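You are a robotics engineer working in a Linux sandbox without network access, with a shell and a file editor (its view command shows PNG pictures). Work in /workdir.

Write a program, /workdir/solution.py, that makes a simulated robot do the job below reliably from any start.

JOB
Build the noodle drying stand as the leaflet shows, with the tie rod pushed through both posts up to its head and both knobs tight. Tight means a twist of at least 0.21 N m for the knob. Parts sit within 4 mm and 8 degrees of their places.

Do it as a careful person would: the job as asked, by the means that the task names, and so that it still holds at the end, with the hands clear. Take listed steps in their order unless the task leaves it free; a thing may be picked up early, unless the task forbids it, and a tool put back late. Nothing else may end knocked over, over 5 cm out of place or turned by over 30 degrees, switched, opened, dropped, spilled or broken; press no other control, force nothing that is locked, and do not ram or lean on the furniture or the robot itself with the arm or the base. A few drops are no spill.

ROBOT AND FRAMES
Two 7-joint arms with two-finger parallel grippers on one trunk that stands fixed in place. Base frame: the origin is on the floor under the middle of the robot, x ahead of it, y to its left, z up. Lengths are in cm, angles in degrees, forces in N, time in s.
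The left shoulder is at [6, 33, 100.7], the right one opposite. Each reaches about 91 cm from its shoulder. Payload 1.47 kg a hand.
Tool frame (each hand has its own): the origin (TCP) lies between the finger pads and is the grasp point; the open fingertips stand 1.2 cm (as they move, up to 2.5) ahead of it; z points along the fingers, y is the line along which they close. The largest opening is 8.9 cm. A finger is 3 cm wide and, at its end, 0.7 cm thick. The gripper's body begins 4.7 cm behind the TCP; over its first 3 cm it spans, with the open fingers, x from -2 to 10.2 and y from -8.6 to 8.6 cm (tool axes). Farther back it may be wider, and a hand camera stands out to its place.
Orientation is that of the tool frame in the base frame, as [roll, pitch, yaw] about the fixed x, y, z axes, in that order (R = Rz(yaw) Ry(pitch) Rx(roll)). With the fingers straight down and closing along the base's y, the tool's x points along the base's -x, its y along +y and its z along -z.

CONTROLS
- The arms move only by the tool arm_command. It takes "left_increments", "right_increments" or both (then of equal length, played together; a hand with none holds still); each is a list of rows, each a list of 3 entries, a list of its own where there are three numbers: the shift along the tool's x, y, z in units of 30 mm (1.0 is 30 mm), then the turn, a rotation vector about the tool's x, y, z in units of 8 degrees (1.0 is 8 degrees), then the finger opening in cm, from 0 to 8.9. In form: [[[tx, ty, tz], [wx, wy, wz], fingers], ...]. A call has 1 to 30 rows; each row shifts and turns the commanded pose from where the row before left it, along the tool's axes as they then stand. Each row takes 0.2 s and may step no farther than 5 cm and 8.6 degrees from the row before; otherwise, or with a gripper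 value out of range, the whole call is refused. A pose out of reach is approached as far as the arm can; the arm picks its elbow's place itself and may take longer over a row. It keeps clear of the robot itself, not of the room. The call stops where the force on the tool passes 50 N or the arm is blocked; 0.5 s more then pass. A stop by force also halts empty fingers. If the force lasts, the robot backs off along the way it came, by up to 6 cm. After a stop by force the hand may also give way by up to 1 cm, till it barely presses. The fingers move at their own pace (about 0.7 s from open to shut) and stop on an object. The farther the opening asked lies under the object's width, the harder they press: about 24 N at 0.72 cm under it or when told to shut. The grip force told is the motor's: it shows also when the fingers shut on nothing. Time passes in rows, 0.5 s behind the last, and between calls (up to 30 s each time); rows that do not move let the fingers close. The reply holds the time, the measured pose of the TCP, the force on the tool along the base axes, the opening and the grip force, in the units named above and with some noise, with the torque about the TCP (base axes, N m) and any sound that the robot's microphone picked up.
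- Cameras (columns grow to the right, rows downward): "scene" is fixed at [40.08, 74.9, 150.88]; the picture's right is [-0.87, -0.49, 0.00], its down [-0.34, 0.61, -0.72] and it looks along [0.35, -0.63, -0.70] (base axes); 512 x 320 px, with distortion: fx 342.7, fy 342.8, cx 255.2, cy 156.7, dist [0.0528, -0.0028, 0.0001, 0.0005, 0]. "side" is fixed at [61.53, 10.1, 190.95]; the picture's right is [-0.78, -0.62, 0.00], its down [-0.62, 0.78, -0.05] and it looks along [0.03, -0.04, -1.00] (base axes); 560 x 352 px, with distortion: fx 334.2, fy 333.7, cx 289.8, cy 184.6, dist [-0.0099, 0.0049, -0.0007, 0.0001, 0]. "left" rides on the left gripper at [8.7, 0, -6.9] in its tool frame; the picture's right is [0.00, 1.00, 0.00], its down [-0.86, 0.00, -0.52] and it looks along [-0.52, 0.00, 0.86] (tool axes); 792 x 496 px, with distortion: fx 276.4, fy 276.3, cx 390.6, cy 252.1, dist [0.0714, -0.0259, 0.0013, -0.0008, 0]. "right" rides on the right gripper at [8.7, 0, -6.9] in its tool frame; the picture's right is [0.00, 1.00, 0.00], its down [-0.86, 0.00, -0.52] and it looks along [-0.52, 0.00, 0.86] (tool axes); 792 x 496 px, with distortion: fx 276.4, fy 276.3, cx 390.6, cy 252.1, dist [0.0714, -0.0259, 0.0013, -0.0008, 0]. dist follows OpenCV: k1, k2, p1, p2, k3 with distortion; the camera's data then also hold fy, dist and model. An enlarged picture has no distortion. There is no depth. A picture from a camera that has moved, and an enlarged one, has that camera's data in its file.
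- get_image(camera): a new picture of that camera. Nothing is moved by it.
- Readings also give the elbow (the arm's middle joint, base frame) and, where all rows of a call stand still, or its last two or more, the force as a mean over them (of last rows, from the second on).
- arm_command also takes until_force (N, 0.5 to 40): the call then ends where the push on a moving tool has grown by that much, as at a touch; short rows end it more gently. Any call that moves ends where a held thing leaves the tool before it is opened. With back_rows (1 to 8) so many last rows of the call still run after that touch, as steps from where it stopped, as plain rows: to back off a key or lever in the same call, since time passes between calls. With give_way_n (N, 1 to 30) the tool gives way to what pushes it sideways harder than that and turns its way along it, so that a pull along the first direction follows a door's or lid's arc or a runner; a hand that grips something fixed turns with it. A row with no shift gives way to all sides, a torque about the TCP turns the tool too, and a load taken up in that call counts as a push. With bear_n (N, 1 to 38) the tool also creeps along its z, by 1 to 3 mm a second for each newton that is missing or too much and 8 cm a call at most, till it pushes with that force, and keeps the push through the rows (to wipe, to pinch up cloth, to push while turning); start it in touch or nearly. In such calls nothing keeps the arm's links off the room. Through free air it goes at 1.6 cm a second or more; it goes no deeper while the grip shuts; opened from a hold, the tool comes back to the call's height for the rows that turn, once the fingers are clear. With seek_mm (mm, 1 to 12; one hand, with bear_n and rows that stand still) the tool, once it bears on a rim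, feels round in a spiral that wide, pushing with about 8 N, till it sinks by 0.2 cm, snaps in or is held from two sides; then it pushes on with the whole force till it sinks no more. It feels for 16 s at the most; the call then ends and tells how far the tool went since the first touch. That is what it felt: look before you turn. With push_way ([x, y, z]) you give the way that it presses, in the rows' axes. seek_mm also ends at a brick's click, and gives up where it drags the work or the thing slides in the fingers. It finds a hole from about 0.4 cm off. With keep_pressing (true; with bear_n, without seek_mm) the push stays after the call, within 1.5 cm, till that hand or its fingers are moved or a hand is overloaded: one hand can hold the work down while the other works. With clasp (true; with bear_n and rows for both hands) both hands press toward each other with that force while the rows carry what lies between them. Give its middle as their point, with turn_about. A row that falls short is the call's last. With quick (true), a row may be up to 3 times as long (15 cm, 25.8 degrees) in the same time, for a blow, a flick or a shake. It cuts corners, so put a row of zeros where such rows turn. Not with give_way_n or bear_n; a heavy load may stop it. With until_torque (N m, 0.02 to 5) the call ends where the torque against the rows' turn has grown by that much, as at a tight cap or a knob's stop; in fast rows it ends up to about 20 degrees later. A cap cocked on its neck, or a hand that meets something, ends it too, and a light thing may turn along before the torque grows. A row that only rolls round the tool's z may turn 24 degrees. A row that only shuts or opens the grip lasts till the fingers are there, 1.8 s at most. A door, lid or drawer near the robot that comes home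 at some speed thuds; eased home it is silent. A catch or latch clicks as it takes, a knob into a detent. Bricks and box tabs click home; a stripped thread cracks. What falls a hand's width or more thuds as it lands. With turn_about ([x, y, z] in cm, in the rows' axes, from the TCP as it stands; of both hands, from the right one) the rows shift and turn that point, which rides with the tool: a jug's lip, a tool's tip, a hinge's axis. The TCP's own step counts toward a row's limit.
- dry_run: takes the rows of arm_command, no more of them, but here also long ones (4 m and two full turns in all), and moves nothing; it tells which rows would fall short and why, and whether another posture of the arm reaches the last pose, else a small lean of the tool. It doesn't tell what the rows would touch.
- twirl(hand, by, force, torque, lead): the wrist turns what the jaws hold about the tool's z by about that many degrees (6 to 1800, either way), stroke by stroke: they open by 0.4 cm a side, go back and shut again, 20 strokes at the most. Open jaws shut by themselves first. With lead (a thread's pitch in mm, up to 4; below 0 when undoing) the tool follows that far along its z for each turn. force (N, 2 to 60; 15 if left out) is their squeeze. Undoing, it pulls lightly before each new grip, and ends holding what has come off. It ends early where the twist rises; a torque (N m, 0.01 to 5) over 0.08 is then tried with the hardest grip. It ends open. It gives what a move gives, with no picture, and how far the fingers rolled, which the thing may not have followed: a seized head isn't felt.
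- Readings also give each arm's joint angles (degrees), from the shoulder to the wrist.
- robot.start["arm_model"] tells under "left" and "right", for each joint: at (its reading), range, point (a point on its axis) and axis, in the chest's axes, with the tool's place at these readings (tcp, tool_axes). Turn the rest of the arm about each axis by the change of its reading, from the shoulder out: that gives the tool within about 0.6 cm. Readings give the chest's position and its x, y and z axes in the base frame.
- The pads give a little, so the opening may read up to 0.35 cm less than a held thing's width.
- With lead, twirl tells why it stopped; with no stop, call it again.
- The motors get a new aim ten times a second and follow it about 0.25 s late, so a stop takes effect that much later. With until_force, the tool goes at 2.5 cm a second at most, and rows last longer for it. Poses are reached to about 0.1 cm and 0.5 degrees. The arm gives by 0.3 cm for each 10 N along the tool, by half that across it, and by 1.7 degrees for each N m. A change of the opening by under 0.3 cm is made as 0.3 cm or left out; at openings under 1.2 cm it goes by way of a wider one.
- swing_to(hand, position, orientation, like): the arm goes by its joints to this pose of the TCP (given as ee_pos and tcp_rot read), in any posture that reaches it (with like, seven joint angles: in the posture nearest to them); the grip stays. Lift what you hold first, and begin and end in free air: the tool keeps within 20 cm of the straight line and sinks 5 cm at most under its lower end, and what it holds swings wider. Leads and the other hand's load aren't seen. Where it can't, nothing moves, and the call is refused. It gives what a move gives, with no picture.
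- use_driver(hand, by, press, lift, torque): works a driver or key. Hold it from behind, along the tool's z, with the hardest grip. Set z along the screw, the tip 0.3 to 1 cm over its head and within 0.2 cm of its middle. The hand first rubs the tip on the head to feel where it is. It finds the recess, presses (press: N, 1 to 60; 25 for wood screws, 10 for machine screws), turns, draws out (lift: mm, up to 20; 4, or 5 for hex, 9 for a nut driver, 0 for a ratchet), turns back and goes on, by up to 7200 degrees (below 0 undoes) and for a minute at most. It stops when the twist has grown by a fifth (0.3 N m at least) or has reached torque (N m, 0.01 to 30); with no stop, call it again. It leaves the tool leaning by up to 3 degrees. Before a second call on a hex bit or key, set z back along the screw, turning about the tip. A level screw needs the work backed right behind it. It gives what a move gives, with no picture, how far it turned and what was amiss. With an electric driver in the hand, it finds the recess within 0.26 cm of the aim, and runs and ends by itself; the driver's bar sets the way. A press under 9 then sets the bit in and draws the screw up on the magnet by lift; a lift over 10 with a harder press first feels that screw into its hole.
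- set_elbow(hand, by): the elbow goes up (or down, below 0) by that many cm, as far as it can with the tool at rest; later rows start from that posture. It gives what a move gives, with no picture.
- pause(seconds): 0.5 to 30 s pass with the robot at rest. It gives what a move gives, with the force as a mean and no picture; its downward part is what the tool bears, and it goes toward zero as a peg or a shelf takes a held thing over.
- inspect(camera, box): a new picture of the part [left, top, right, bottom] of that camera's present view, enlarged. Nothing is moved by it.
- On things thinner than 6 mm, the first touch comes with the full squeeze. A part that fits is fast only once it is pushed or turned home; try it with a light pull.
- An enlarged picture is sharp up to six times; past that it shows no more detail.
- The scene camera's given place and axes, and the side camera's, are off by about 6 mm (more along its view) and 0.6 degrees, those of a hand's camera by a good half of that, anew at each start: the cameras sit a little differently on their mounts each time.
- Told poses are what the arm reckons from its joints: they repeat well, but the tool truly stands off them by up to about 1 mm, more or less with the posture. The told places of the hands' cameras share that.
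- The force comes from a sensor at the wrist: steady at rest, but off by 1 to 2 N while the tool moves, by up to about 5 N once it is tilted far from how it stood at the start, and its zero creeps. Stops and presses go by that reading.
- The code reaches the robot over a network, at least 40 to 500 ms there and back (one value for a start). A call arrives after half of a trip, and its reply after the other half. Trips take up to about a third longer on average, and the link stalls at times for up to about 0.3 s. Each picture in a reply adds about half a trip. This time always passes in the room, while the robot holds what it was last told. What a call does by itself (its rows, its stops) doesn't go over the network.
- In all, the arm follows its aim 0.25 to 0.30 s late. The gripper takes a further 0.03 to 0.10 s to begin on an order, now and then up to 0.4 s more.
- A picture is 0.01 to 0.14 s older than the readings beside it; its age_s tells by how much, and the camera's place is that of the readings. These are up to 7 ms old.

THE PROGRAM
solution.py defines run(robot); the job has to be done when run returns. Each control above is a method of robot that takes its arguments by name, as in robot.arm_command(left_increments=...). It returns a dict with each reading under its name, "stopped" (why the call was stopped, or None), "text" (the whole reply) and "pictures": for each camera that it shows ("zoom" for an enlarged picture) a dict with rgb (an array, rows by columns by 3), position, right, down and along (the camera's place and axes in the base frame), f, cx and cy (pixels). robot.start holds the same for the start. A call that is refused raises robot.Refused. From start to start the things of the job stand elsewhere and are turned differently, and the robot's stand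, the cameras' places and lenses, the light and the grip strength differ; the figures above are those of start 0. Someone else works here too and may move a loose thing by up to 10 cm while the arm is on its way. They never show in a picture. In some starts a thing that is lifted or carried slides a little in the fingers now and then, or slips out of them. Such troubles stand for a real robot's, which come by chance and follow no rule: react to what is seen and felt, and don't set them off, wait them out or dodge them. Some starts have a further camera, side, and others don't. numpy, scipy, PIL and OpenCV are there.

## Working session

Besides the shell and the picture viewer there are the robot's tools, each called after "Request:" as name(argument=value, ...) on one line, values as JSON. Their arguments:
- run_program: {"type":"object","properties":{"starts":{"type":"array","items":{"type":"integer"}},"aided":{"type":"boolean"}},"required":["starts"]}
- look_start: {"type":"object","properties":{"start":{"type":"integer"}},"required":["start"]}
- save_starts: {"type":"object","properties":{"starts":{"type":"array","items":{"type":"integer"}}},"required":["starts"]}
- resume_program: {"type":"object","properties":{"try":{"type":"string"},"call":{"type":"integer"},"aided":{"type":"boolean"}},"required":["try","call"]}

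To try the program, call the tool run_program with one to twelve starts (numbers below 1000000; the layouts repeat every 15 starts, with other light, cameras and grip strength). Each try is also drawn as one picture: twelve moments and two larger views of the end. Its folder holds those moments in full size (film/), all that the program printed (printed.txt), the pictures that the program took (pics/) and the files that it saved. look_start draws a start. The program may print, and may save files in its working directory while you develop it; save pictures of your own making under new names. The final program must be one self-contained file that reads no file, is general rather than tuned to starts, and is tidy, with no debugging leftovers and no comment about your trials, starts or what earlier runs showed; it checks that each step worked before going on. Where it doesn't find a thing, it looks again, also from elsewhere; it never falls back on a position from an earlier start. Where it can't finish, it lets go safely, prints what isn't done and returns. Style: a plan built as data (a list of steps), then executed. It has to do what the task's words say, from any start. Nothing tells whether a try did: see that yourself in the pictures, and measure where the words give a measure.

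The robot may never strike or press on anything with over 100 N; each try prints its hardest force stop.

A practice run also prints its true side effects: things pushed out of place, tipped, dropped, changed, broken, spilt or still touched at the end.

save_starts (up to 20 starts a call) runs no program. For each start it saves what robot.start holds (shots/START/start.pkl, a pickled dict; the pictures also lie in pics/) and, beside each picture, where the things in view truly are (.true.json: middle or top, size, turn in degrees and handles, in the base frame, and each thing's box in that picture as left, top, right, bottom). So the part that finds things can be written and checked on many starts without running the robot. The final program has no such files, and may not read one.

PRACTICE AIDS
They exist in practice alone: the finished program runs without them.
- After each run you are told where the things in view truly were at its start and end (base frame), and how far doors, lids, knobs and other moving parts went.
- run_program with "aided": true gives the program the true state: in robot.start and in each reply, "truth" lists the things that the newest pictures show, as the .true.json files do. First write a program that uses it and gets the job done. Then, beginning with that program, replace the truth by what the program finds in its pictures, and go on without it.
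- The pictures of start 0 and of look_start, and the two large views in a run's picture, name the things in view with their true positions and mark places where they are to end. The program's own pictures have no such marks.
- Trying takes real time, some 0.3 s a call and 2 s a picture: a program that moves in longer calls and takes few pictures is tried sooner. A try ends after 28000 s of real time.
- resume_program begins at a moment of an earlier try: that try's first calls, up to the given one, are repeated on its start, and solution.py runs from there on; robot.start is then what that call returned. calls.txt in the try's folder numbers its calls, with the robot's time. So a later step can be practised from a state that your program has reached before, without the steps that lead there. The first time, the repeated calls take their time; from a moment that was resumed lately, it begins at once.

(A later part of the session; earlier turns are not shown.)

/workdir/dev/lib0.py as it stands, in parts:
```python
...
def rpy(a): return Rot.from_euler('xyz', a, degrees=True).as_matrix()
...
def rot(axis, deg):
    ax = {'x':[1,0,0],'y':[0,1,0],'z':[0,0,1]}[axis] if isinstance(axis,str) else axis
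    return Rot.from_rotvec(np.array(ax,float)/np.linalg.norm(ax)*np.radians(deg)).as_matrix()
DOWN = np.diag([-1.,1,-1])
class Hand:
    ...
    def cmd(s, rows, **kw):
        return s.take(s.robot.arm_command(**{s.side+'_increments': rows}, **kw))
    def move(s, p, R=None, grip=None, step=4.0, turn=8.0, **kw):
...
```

View /workdir/pics/leaf.png

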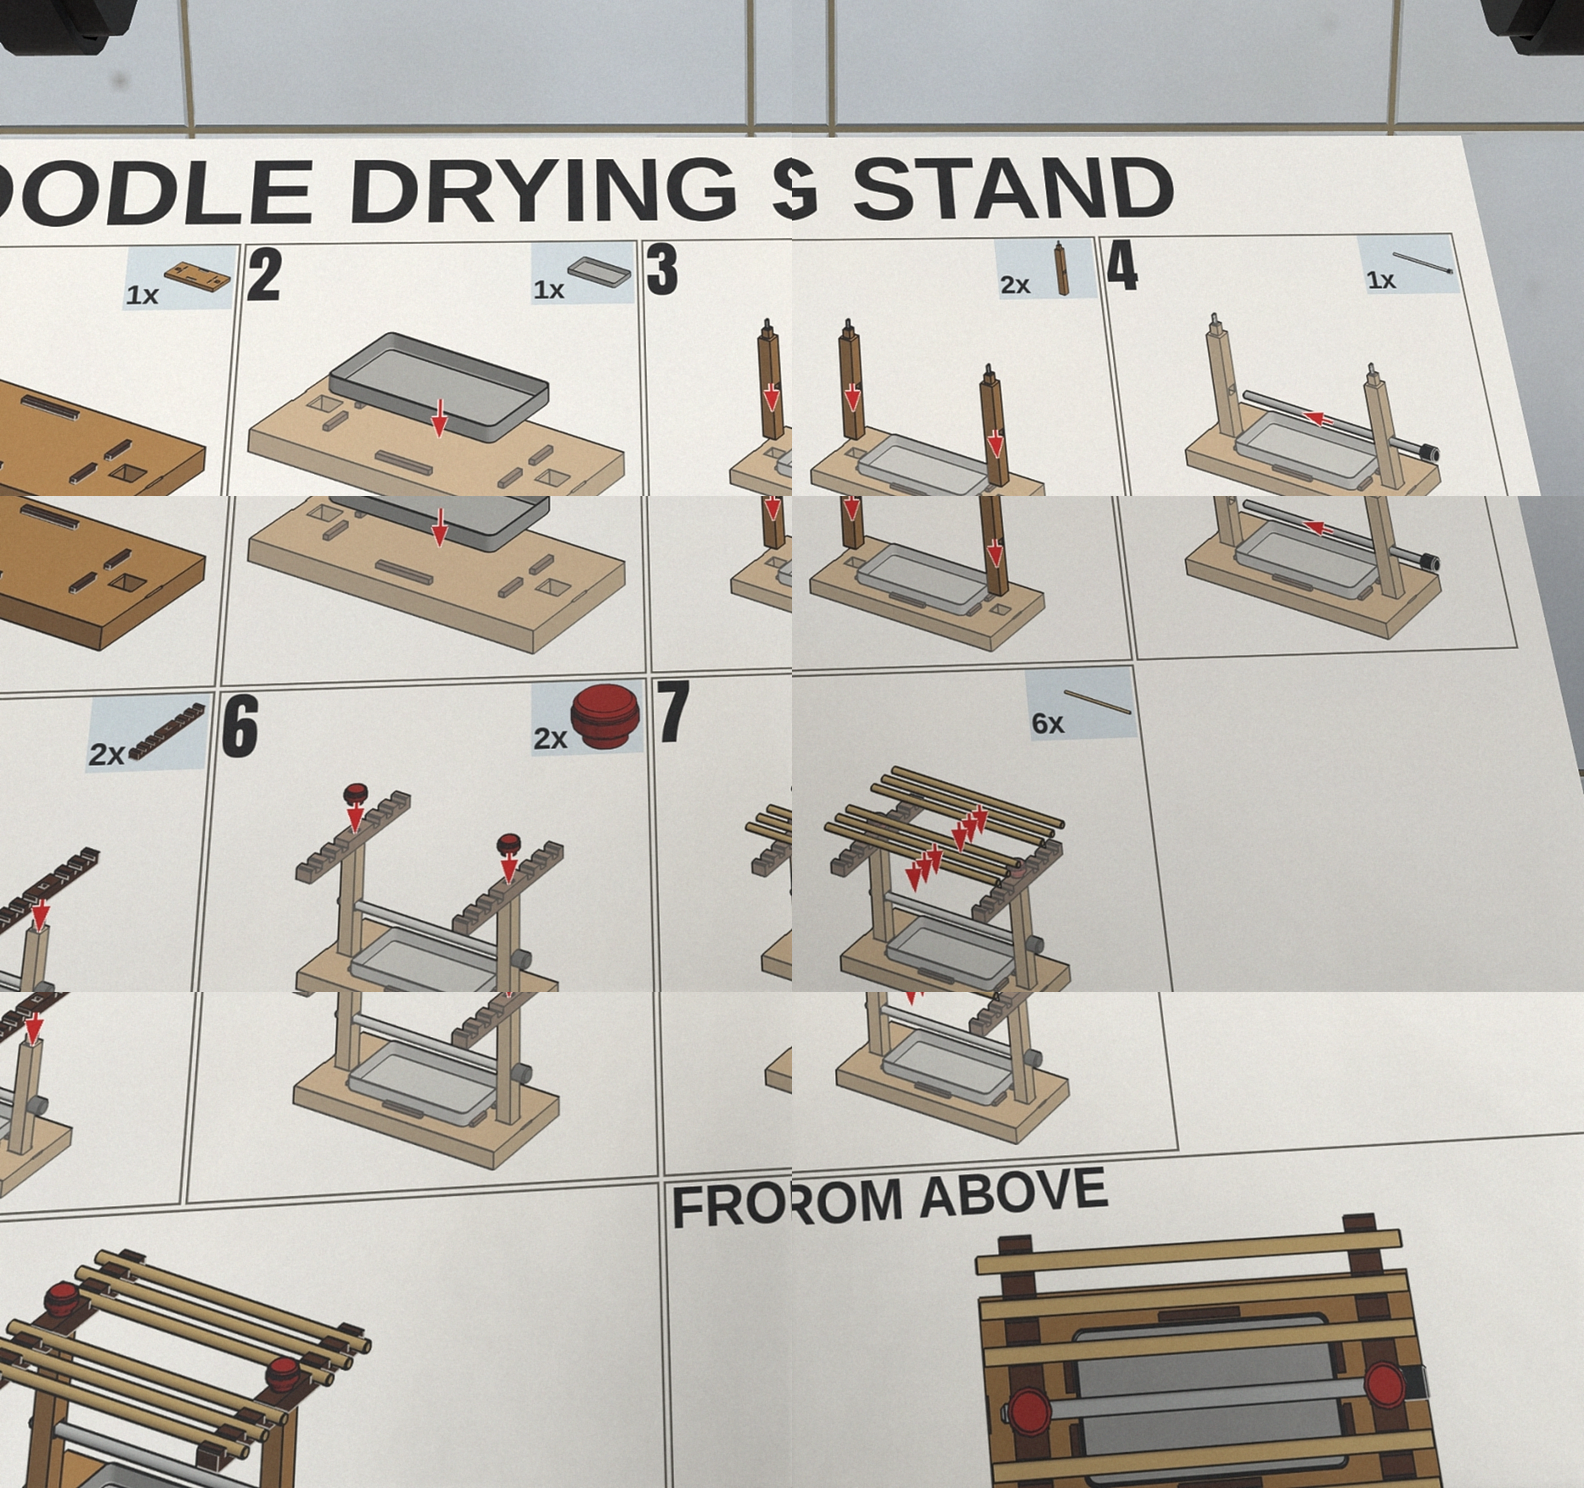

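```bash
cd /workdir; cat > dev/vis0.py <<'EOF'
import numpy as np, cv2, json
from PIL import Image
def load(path):
    c=json.load(open(path[:-4]+'.json')); c['rgb']=np.array(Image.open(path).convert('RGB')); return c
def proj(c,P):
    P=np.asarray(P,float)-np.array(c['position'])
    z=P@np.array(c['along']); x=P@np.array(c['right'])/z; y=P@np.array(c['down'])/z
    k=c.get('dist') or [0]*5
    r2=x*x+y*y; g=1+k[0]*r2+k[1]*r2*r2+k[4]*r2**3
    xd=x*g+2*k[2]*x*y+k[3]*(r2+2*x*x); yd=y*g+k[2]*(r2+2*y*y)+2*k[3]*x*y
    return np.stack([xd*c['f']+c['cx'], yd*c.get('fy',c['f'])+c['cy']],-1)
def rect(c,o,u,v,ur,vr,ppc=40,grid=True):
    us=np.arange(ur[0],ur[1],1/ppc); vs=np.arange(vr[0],vr[1],1/ppc)
    P=np.array(o,float)+us[None,:,None]*np.array(u,float)+vs[:,None,None]*np.array(v,float)
    uv=proj(c,P).astype(np.float32)
    im=cv2.remap(c['rgb'],uv[...,0],uv[...,1],cv2.INTER_CUBIC)
    if grid:
        for a in range(int(np.ceil(ur[0])),int(ur[1])+1):
            x=int(round((a-ur[0])*ppc)); cv2.line(im,(x,0),(x,8),(255,255,0)); cv2.putText(im,str(a),(x-5,20),0,0.35,(255,255,0))
        for a in range(int(np.ceil(vr[0])),int(vr[1])+1):
            y=int(round((a-vr[0])*ppc)); cv2.line(im,(0,y),(8,y),(255,255,0)); cv2.putText(im,str(a),(10,y+4),0,0.35,(255,255,0))
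    return im
EOF
cat > dev/e3.py <<'EOF'
def zoom(robot, H, P, w):
    r=robot.get_image(camera=H.side) if not hasattr(H,'cam') or H.camr is not H.r else None
    if r: H.cam=r['pictures'][H.side]; H.camr=H.r
    c=H.cam; d=np.array(P,float)-c['position']; z=d@c['along']
    u=c['cx']+c['f']*(d@c['right'])/z; v=c['cy']+c['f']*(d@c['down'])/z
    h=w*496/792
    robot.inspect(camera=H.side, box=[int(max(0,u-w/2)),int(max(0,v-h/2)),int(min(792,u+w/2)),int(min(496,v+h/2))])
def run(robot):
    R=Hand(robot,'right'); L=Hand(robot,'left')
    L.move([45,45,108])
    # camera straight down
    V=rot('y',31.2)@DOWN
    T=rot('y',-0)@DOWN
    R.move([66,-10,90], DOWN)
    zoom(robot,R,[71.6,-10.5,77],140)
    R.move([74,-10,85], rot('y',-15)@DOWN)
    zoom(robot,R,[71.6,-10.5,77],180)
    R.move([74,-29,84], DOWN)
    zoom(robot,R,[74.7,-34.6,76],140)
    zoom(robot,R,[71,-24.3,75],160)
    zoom(robot,R,[80,-24.3,75],140)
    R.move([72,-40,82], DOWN)
    zoom(robot,R,[71,-34.6,75],300)
    R.move([62,-29,82], DOWN)
    zoom(robot,R,[58,-22,75],200)
    R.move([58,-1.3,90], DOWN)
    R.move([56.8,-1.3,80], DOWN)
    zoom(robot,R,[56.8,-1.3,75],140)
    for g in (6,3,0):
        R.cmd([[[0,0,0],[0,0,0],g]])
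        robot.get_image(camera='right')
    R.move([50,-1.3,90], DOWN,8.9)
    R.move([50,-1.3,82], rot('y',-40)@DOWN)
    zoom(robot,R,[56.8,-1.3,75],140)
EOF
cat dev/lib0.py dev/e3.py > solution.py
```

```text
(no output)
```

Request:
run_program(starts=[0])

```text
start 0: the program ran to its end; ended at 28 s after 32 calls; force stops 0; side effects: none; picture: runs/005_start0/film.png
truly, at the start (base frame, cm): base board middle [70.9, 2.5, 75.7], turned -87.0 degrees; post middle [67.5, -19.5, 75.1], turned -87.0 degrees; notched bar middle [79.6, -29.6, 75.0], turned -86.0 degrees; post middle [70.1, -24.3, 75.1], turned -91.0 degrees; notched bar middle [74.7, -34.6, 75.0], turned -89.0 degrees; tie rod middle [71.9, -44.0, 75.8], turned -99.0 degrees; drying rod middle [73.2, 44.5, 75.8], turned -97.0 degrees; drying rod middle [72.6, 40.4, 75.8], turned -97.0 degrees; drying rod middle [72.1, 36.3, 75.8], turned -97.0 degrees; drying rod middle [71.5, 32.0, 75.8], turned -97.0 degrees; drying rod middle [71.0, 27.9, 75.8], turned -97.0 degrees; drying rod middle [70.4, 23.7, 75.8], turned -97.0 degrees; flour pan middle [86.5, 4.2, 75.1], turned -89.0 degrees; knob middle [59.0, 15.1, 75.1], turned -80.0 degrees; knob middle [56.8, -1.3, 75.1], turned -95.0 degrees
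truly, at the end (base frame, cm): base board middle [70.9, 2.5, 75.7], turned -87.0 degrees; post middle [67.5, -19.5, 75.1], turned -87.0 degrees; notched bar middle [79.6, -29.6, 75.0], turned -86.0 degrees; post middle [70.1, -24.3, 75.1], turned -91.0 degrees; notched bar middle [74.7, -34.6, 75.0], turned -89.0 degrees; tie rod middle [71.9, -44.0, 75.8], turned -99.0 degrees; drying rod middle [73.2, 44.5, 75.8], turned -97.0 degrees; drying rod middle [72.6, 40.4, 75.8], turned -97.0 degrees; drying rod middle [72.1, 36.3, 75.8], turned -97.0 degrees; drying rod middle [71.5, 32.0, 75.8], turned -97.0 degrees; drying rod middle [71.0, 27.9, 75.8], turned -97.0 degrees; drying rod middle [70.4, 23.7, 75.8], turned -97.0 degrees; flour pan middle [86.5, 4.2, 75.1], turned -89.0 degrees; knob middle [59.0, 15.1, 75.1], turned -80.0 degrees; knob middle [56.8, -1.3, 75.1], turned -95.0 degrees; rod holder middle [71.8, 34.2, 74.9], turned -97.0 degrees
left move [ 45.  45. 108.] -> [ 45.02  45.02 107.97] ang err 0.17 f [ 0.7 -0.9  0. ] gap 8.9 q [  65.2  -38.5  -59.1  110.7  -32.2   91.3 -168.4] None []
right move [ 66. -10.  90.] -> [66.06 -9.94 90.19] ang err 0.10 f [-0.2 -0.1 -0.1] gap 8.9 q [  25.9   37.9   -7.2   74.5    4.8   67.9 -161.7] None []
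right move [ 74. -10.  85.] -> [ 73.96 -10.04  84.89] ang err 0.16 f [ 0.  -0.2  0.3] gap 8.9 q [  27.2   46.7  -10.7   73.5    3.4   46.3 -161.4] None []
right move [ 74. -29.  84.] -> [ 73.86 -28.75  83.85] ang err 0.22 f [0.1 0.  0. ] gap 8.9 q [   1.8   50.3    3.    63.8   -2.5   65.8 -175.4] None []
right move [ 72. -40.  82.] -> [ 72.01 -40.17  82.04] ang err 0.32 f [-0.5 -0.8  0.1] gap 8.9 q [ -22.3   50.3   25.2   71.   -21.4   63.2 -175.3] None []
right move [ 62. -29.  82.] -> [ 62.   -29.1   81.98] ang err 0.22 f [-0.1 -0.1  0.3] gap 8.9 q [ -22.6   31.1   30.   104.8  -19.7   49.4 -162.9] None []
right move [58.  -1.3 90. ] -> [57.91 -1.29 89.96] ang err 0.17 f [-0.1  0.   0.2] gap 8.9 q [   4.6   34.9   35.4   86.4  -21.2   65.5 -136.2] None []
right move [56.8 -1.3 80. ] -> [56.78 -1.32 80.04] ang err 0.24 f [ 0.  -0.1  0. ] gap 8.9 q [   5.7   40.7   32.3   94.4  -25.8   52.6 -132.5] None []
right move [50.  -1.3 90. ] -> [49.97 -1.24 89.98] ang err 0.42 f [ 0.3 -0.3  0.2] gap 8.9 q [   0.5   22.    40.   105.7  -16.9   58.2 -132.6] None []
right move [50.  -1.3 82. ] -> [49.99 -1.3  82.  ] ang err 0.56 f [0. 0. 0.] gap 8.9 q [ 21.1  18.6  18.9 127.6 -89.2  28.5 -62.4] None []
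```

```bash
cd /workdir; ls runs/005_start0/pics | grep png | tr '\n' ' '; python3 - <<'EOF'
from PIL import Image
import glob
fs=sorted(glob.glob('/workdir/runs/005_start0/pics/*zoom.png'))
print(len(fs))
W=Image.new('RGB',(792*2,496*3))
for i,f in enumerate([fs[k] for k in (1,2,3,5,6,8)]): W.paste(Image.open(f),((i%2)*792,(i//2)*496))
W.save('/workdir/pics/a.png')
EOF
```

```text
000_left.png 000_right.png 000_scene.png 000_side.png 004_right.png 005_zoom.png 007_right.png 008_zoom.png 010_right.png 011_zoom.png 013_zoom.png 014_zoom.png 016_right.png 017_zoom.png 019_right.png 020_zoom.png 024_right.png 025_zoom.png 028_right.png 030_right.png 032_right.png 036_right.png 037_zoom.png 9
```

View /workdir/pics/a.png

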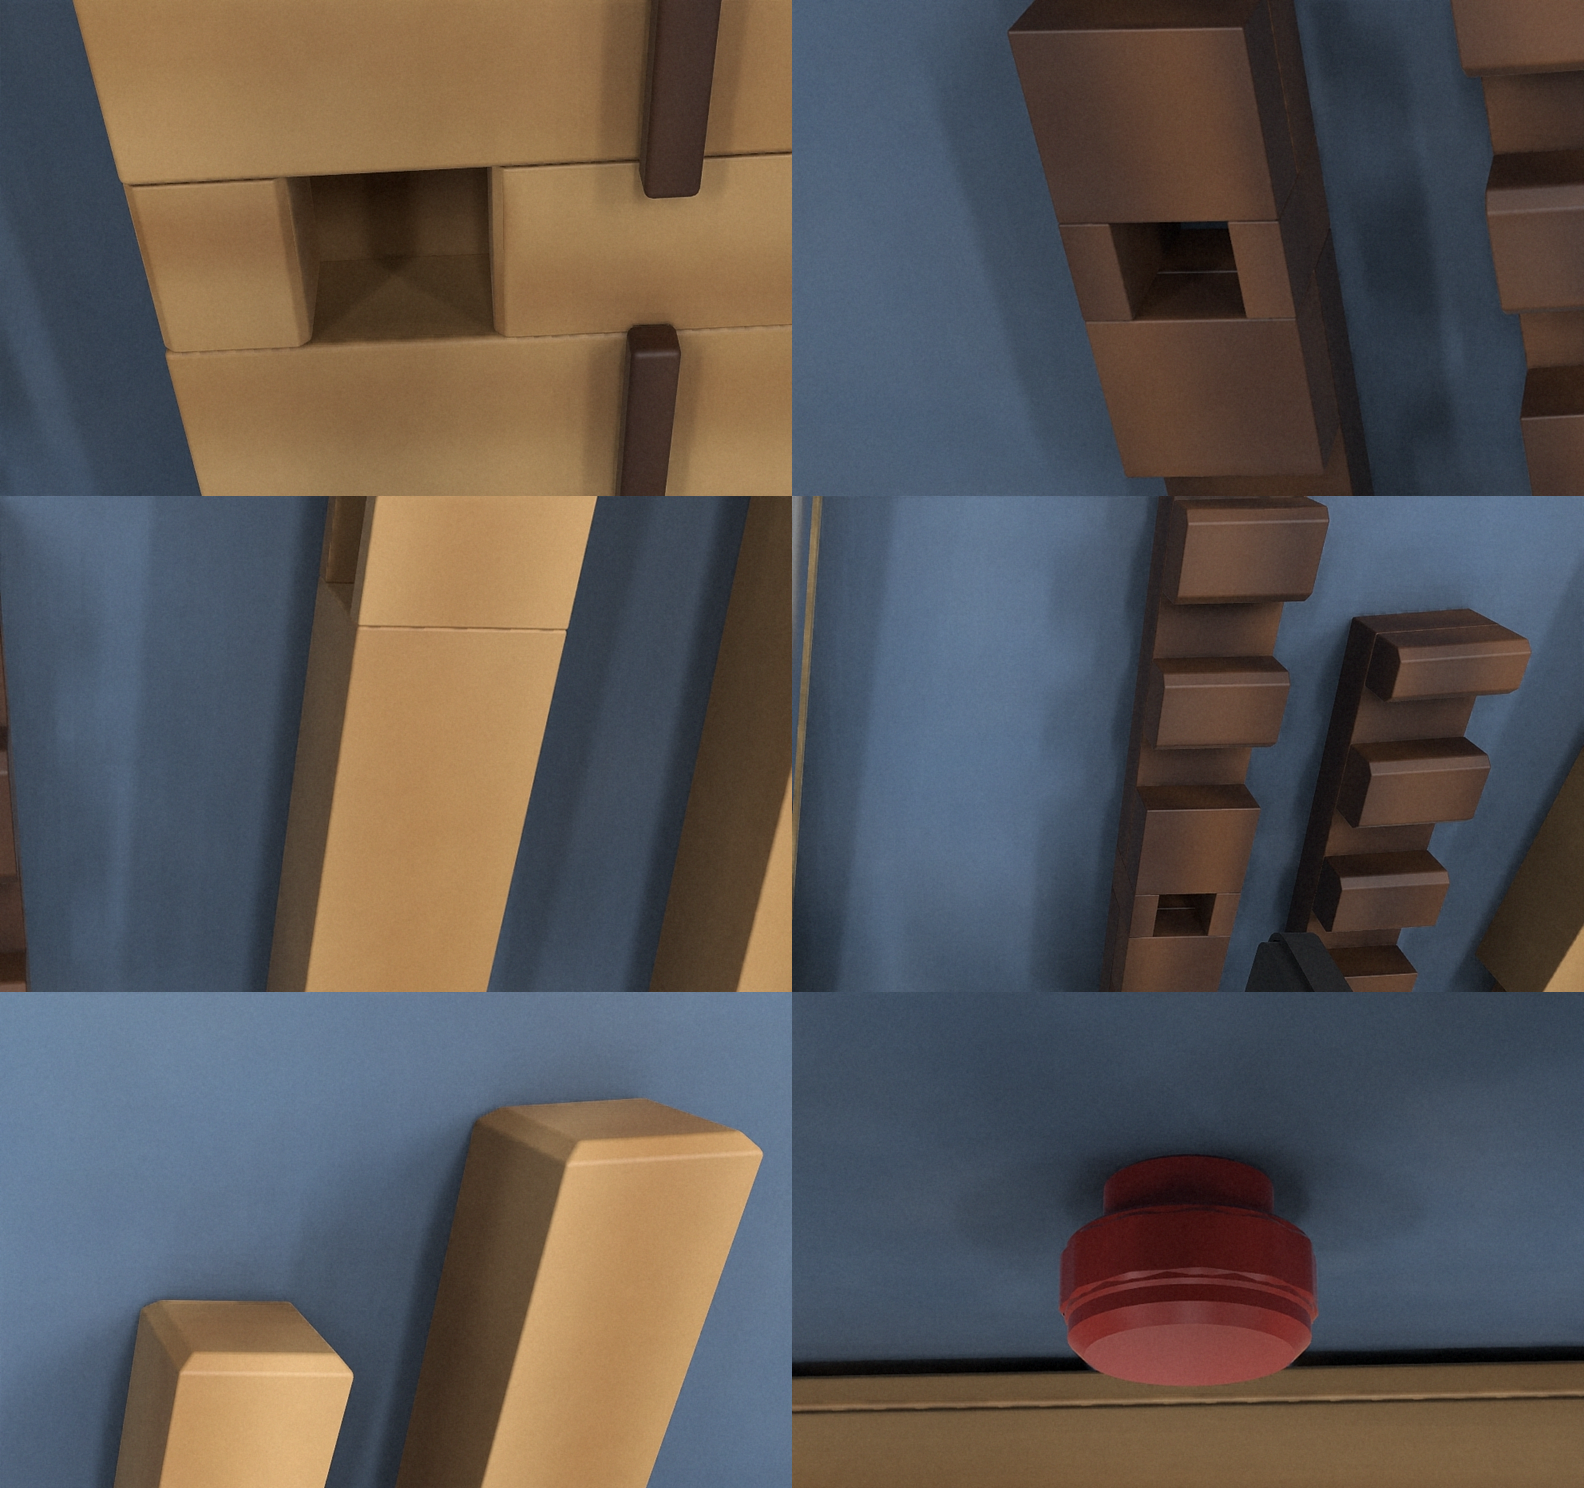

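```bash
cd /workdir; cat > /tmp/m.py <<'EOF'
import sys; sys.path.insert(0,'/workdir/dev')
from vis0 import *
def ax(a): a=np.radians(a); return np.array([np.cos(a),np.sin(a),0]),np.array([-np.sin(a),np.cos(a),0])
u,v=ax(-87)
a=rect(load('runs/003_start0/pics/018_right.png'),[70.9,2.5,77],u,v,(-18,18),(-9,9),40)
u,v=ax(1)
b=rect(load('runs/003_start0/pics/011_right.png'),[74.7,-34.6,76],u,v,(-18,18),(-3,3),40)
u,v=ax(-1)
c=rect(load('runs/003_start0/pics/007_right.png'),[70.1,-24.3,76.2],u,v,(-18,18),(-3,3),40)
u,v=ax(-9)
d=rect(load('runs/003_start0/pics/016_right.png'),[71.9,-44,75.8],u,v,(-18,18),(-3,3),40)
Image.fromarray(np.vstack([a,b,c,d])).save('pics/a.png')
EOF
python3 /tmp/m.py
```

```text
(no output)
```

View /workdir/pics/a.png

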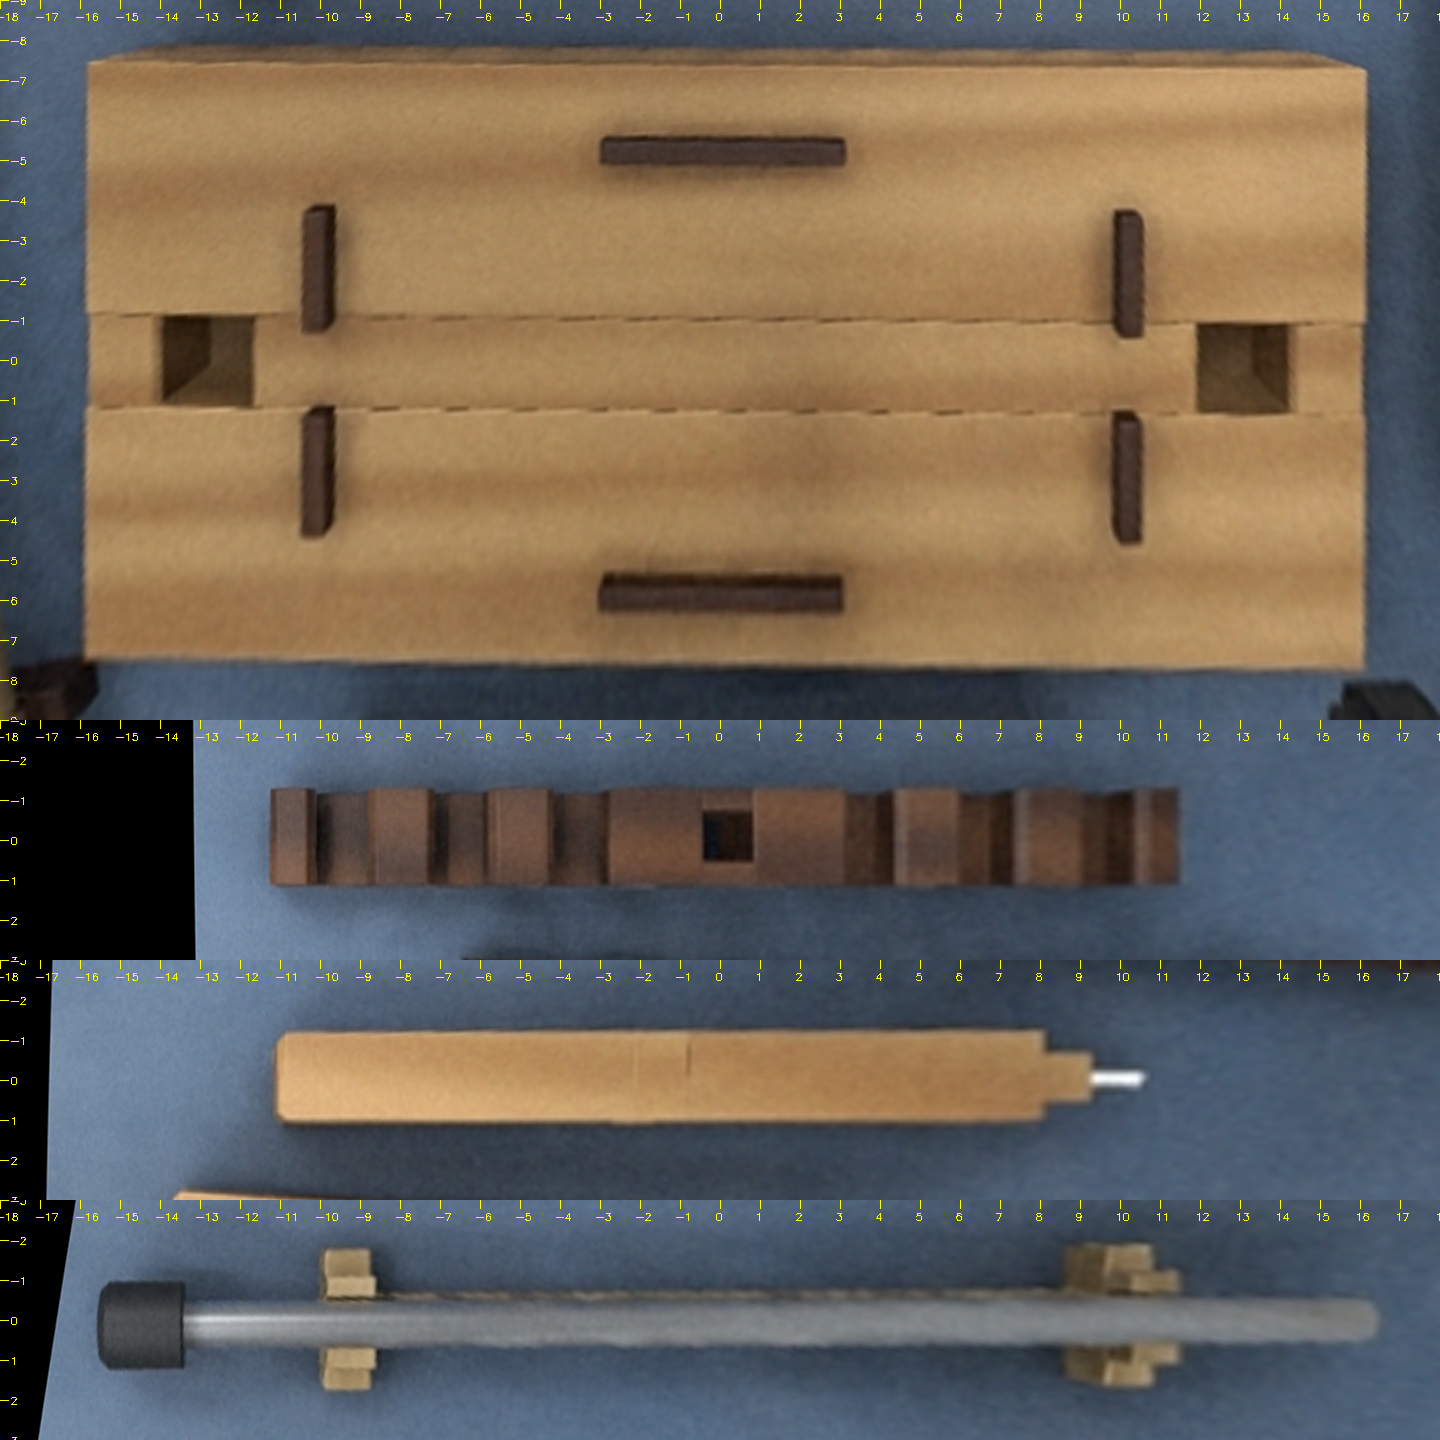

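```bash
cd /workdir; cat > /tmp/m.py <<'EOF'
import sys; sys.path.insert(0,'/workdir/dev')
from vis0 import *
from lib0 import *
import pickle
np.set_printoptions(precision=3)
for s in range(6):
    d=pickle.load(open(f'shots/{s}/start.pkl','rb'))
    for h in ('left','right'):
        c=d['pictures'][h]; R=rpy(d[h+'_tcp_rot']); 
        print(s,h,R.T@(c['position']-np.array(d[h+'_ee_pos'])),R.T@c['right'],R.T@c['along'],c['f'],c['cx'],c['cy'],c['dist'],c['rgb'].shape, np.array(d[h+'_ee_pos'])-np.array(d['arm_model'][h]['tcp'])-d['chest position'])
W=Image.new('RGB',(792*2,496))
W.paste(Image.open('runs/005_start0/pics/030_right.png'),(0,0))
W.paste(Image.open('runs/005_start0/pics/032_right.png'),(792,0))
W.save('pics/a.png')
W=Image.new('RGB',(396*5,248*3))
for s in range(15): W.paste(Image.open(f'shots/{s}/pics/000_right.png').resize((396,248)),((s%5)*396,(s//5)*248))
W.save('pics/b.png')
EOF
python3 /tmp/m.py
```

```text
0 left [ 8.608  0.137 -6.885] [0. 1. 0.] [-0.517 -0.     0.856] 276.4 390.6 252.1 [ 0.071 -0.026  0.001 -0.001  0.   ] (496, 792, 3) [ 0.04 -0.01 -0.01]
0 right [ 8.64  -0.065 -7.04 ] [0.001 1.    0.   ] [-0.516  0.     0.857] 276.4 390.6 252.1 [ 0.071 -0.026  0.001 -0.001  0.   ] (496, 792, 3) [ 0.02 -0.02 -0.03]
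1 left [ 8.618  0.15  -6.875] [0.    1.    0.001] [-0.515 -0.001  0.857] 276.4 390.6 252.1 [ 0.071 -0.026  0.001 -0.001  0.   ] (496, 792, 3) [ 0.01 -0.01  0.  ]
1 right [ 8.66 -0.06 -7.01] [-0.  1.  0.] [-0.516 -0.     0.856] 276.4 390.6 252.1 [ 0.071 -0.026  0.001 -0.001  0.   ] (496, 792, 3) [-0.01 -0.03 -0.02]
2 left [ 8.58   0.118 -6.89 ] [-0.     1.    -0.002] [-0.516  0.002  0.856] 276.4 390.6 252.1 [ 0.071 -0.026  0.001 -0.001  0.   ] (496, 792, 3) [ 0.01  0.02 -0.03]
2 right [ 8.67 -0.04 -6.99] [-0.001  1.    -0.001] [-0.516  0.     0.856] 276.4 390.6 252.1 [ 0.071 -0.026  0.001 -0.001  0.   ] (496, 792, 3) [-0.   -0.01  0.  ]
3 left [ 8.588  0.16  -6.885] [-0.     1.    -0.001] [-0.518  0.     0.855] 276.4 390.6 252.1 [ 0.071 -0.026  0.001 -0.001  0.   ] (496, 792, 3) [ 0.   -0.01 -0.01]
3 right [ 8.63 -0.02 -7.02] [-0.001  1.    -0.   ] [-0.518 -0.     0.855] 276.4 390.6 252.1 [ 0.071 -0.026  0.001 -0.001  0.   ] (496, 792, 3) [-0.03 -0.01 -0.01]
4 left [ 8.622  0.138 -6.885] [-0.  1. -0.] [-0.518 -0.     0.856] 276.4 390.6 252.1 [ 0.071 -0.026  0.001 -0.001  0.   ] (496, 792, 3) [ 0.03 -0.    0.  ]
4 right [ 8.648 -0.06  -6.995] [ 0.     1.    -0.001] [-0.518  0.     0.856] 276.4 390.6 252.1 [ 0.071 -0.026  0.001 -0.001  0.   ] (496, 792, 3) [ 0.03 -0.02  0.01]
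5 left [ 8.61  0.14 -6.88] [ 0.002  1.    -0.002] [-0.517  0.002  0.856] 276.4 390.6 252.1 [ 0.071 -0.026  0.001 -0.001  0.   ] (496, 792, 3) [ 0.04 -0.02  0.  ]
5 right [ 8.64 -0.07 -7.  ] [ 0.001  1.    -0.002] [-0.517  0.002  0.856] 276.4 390.6 252.1 [ 0.071 -0.026  0.001 -0.001  0.   ] (496, 792, 3) [-0.01 -0.02 -0.01]
```

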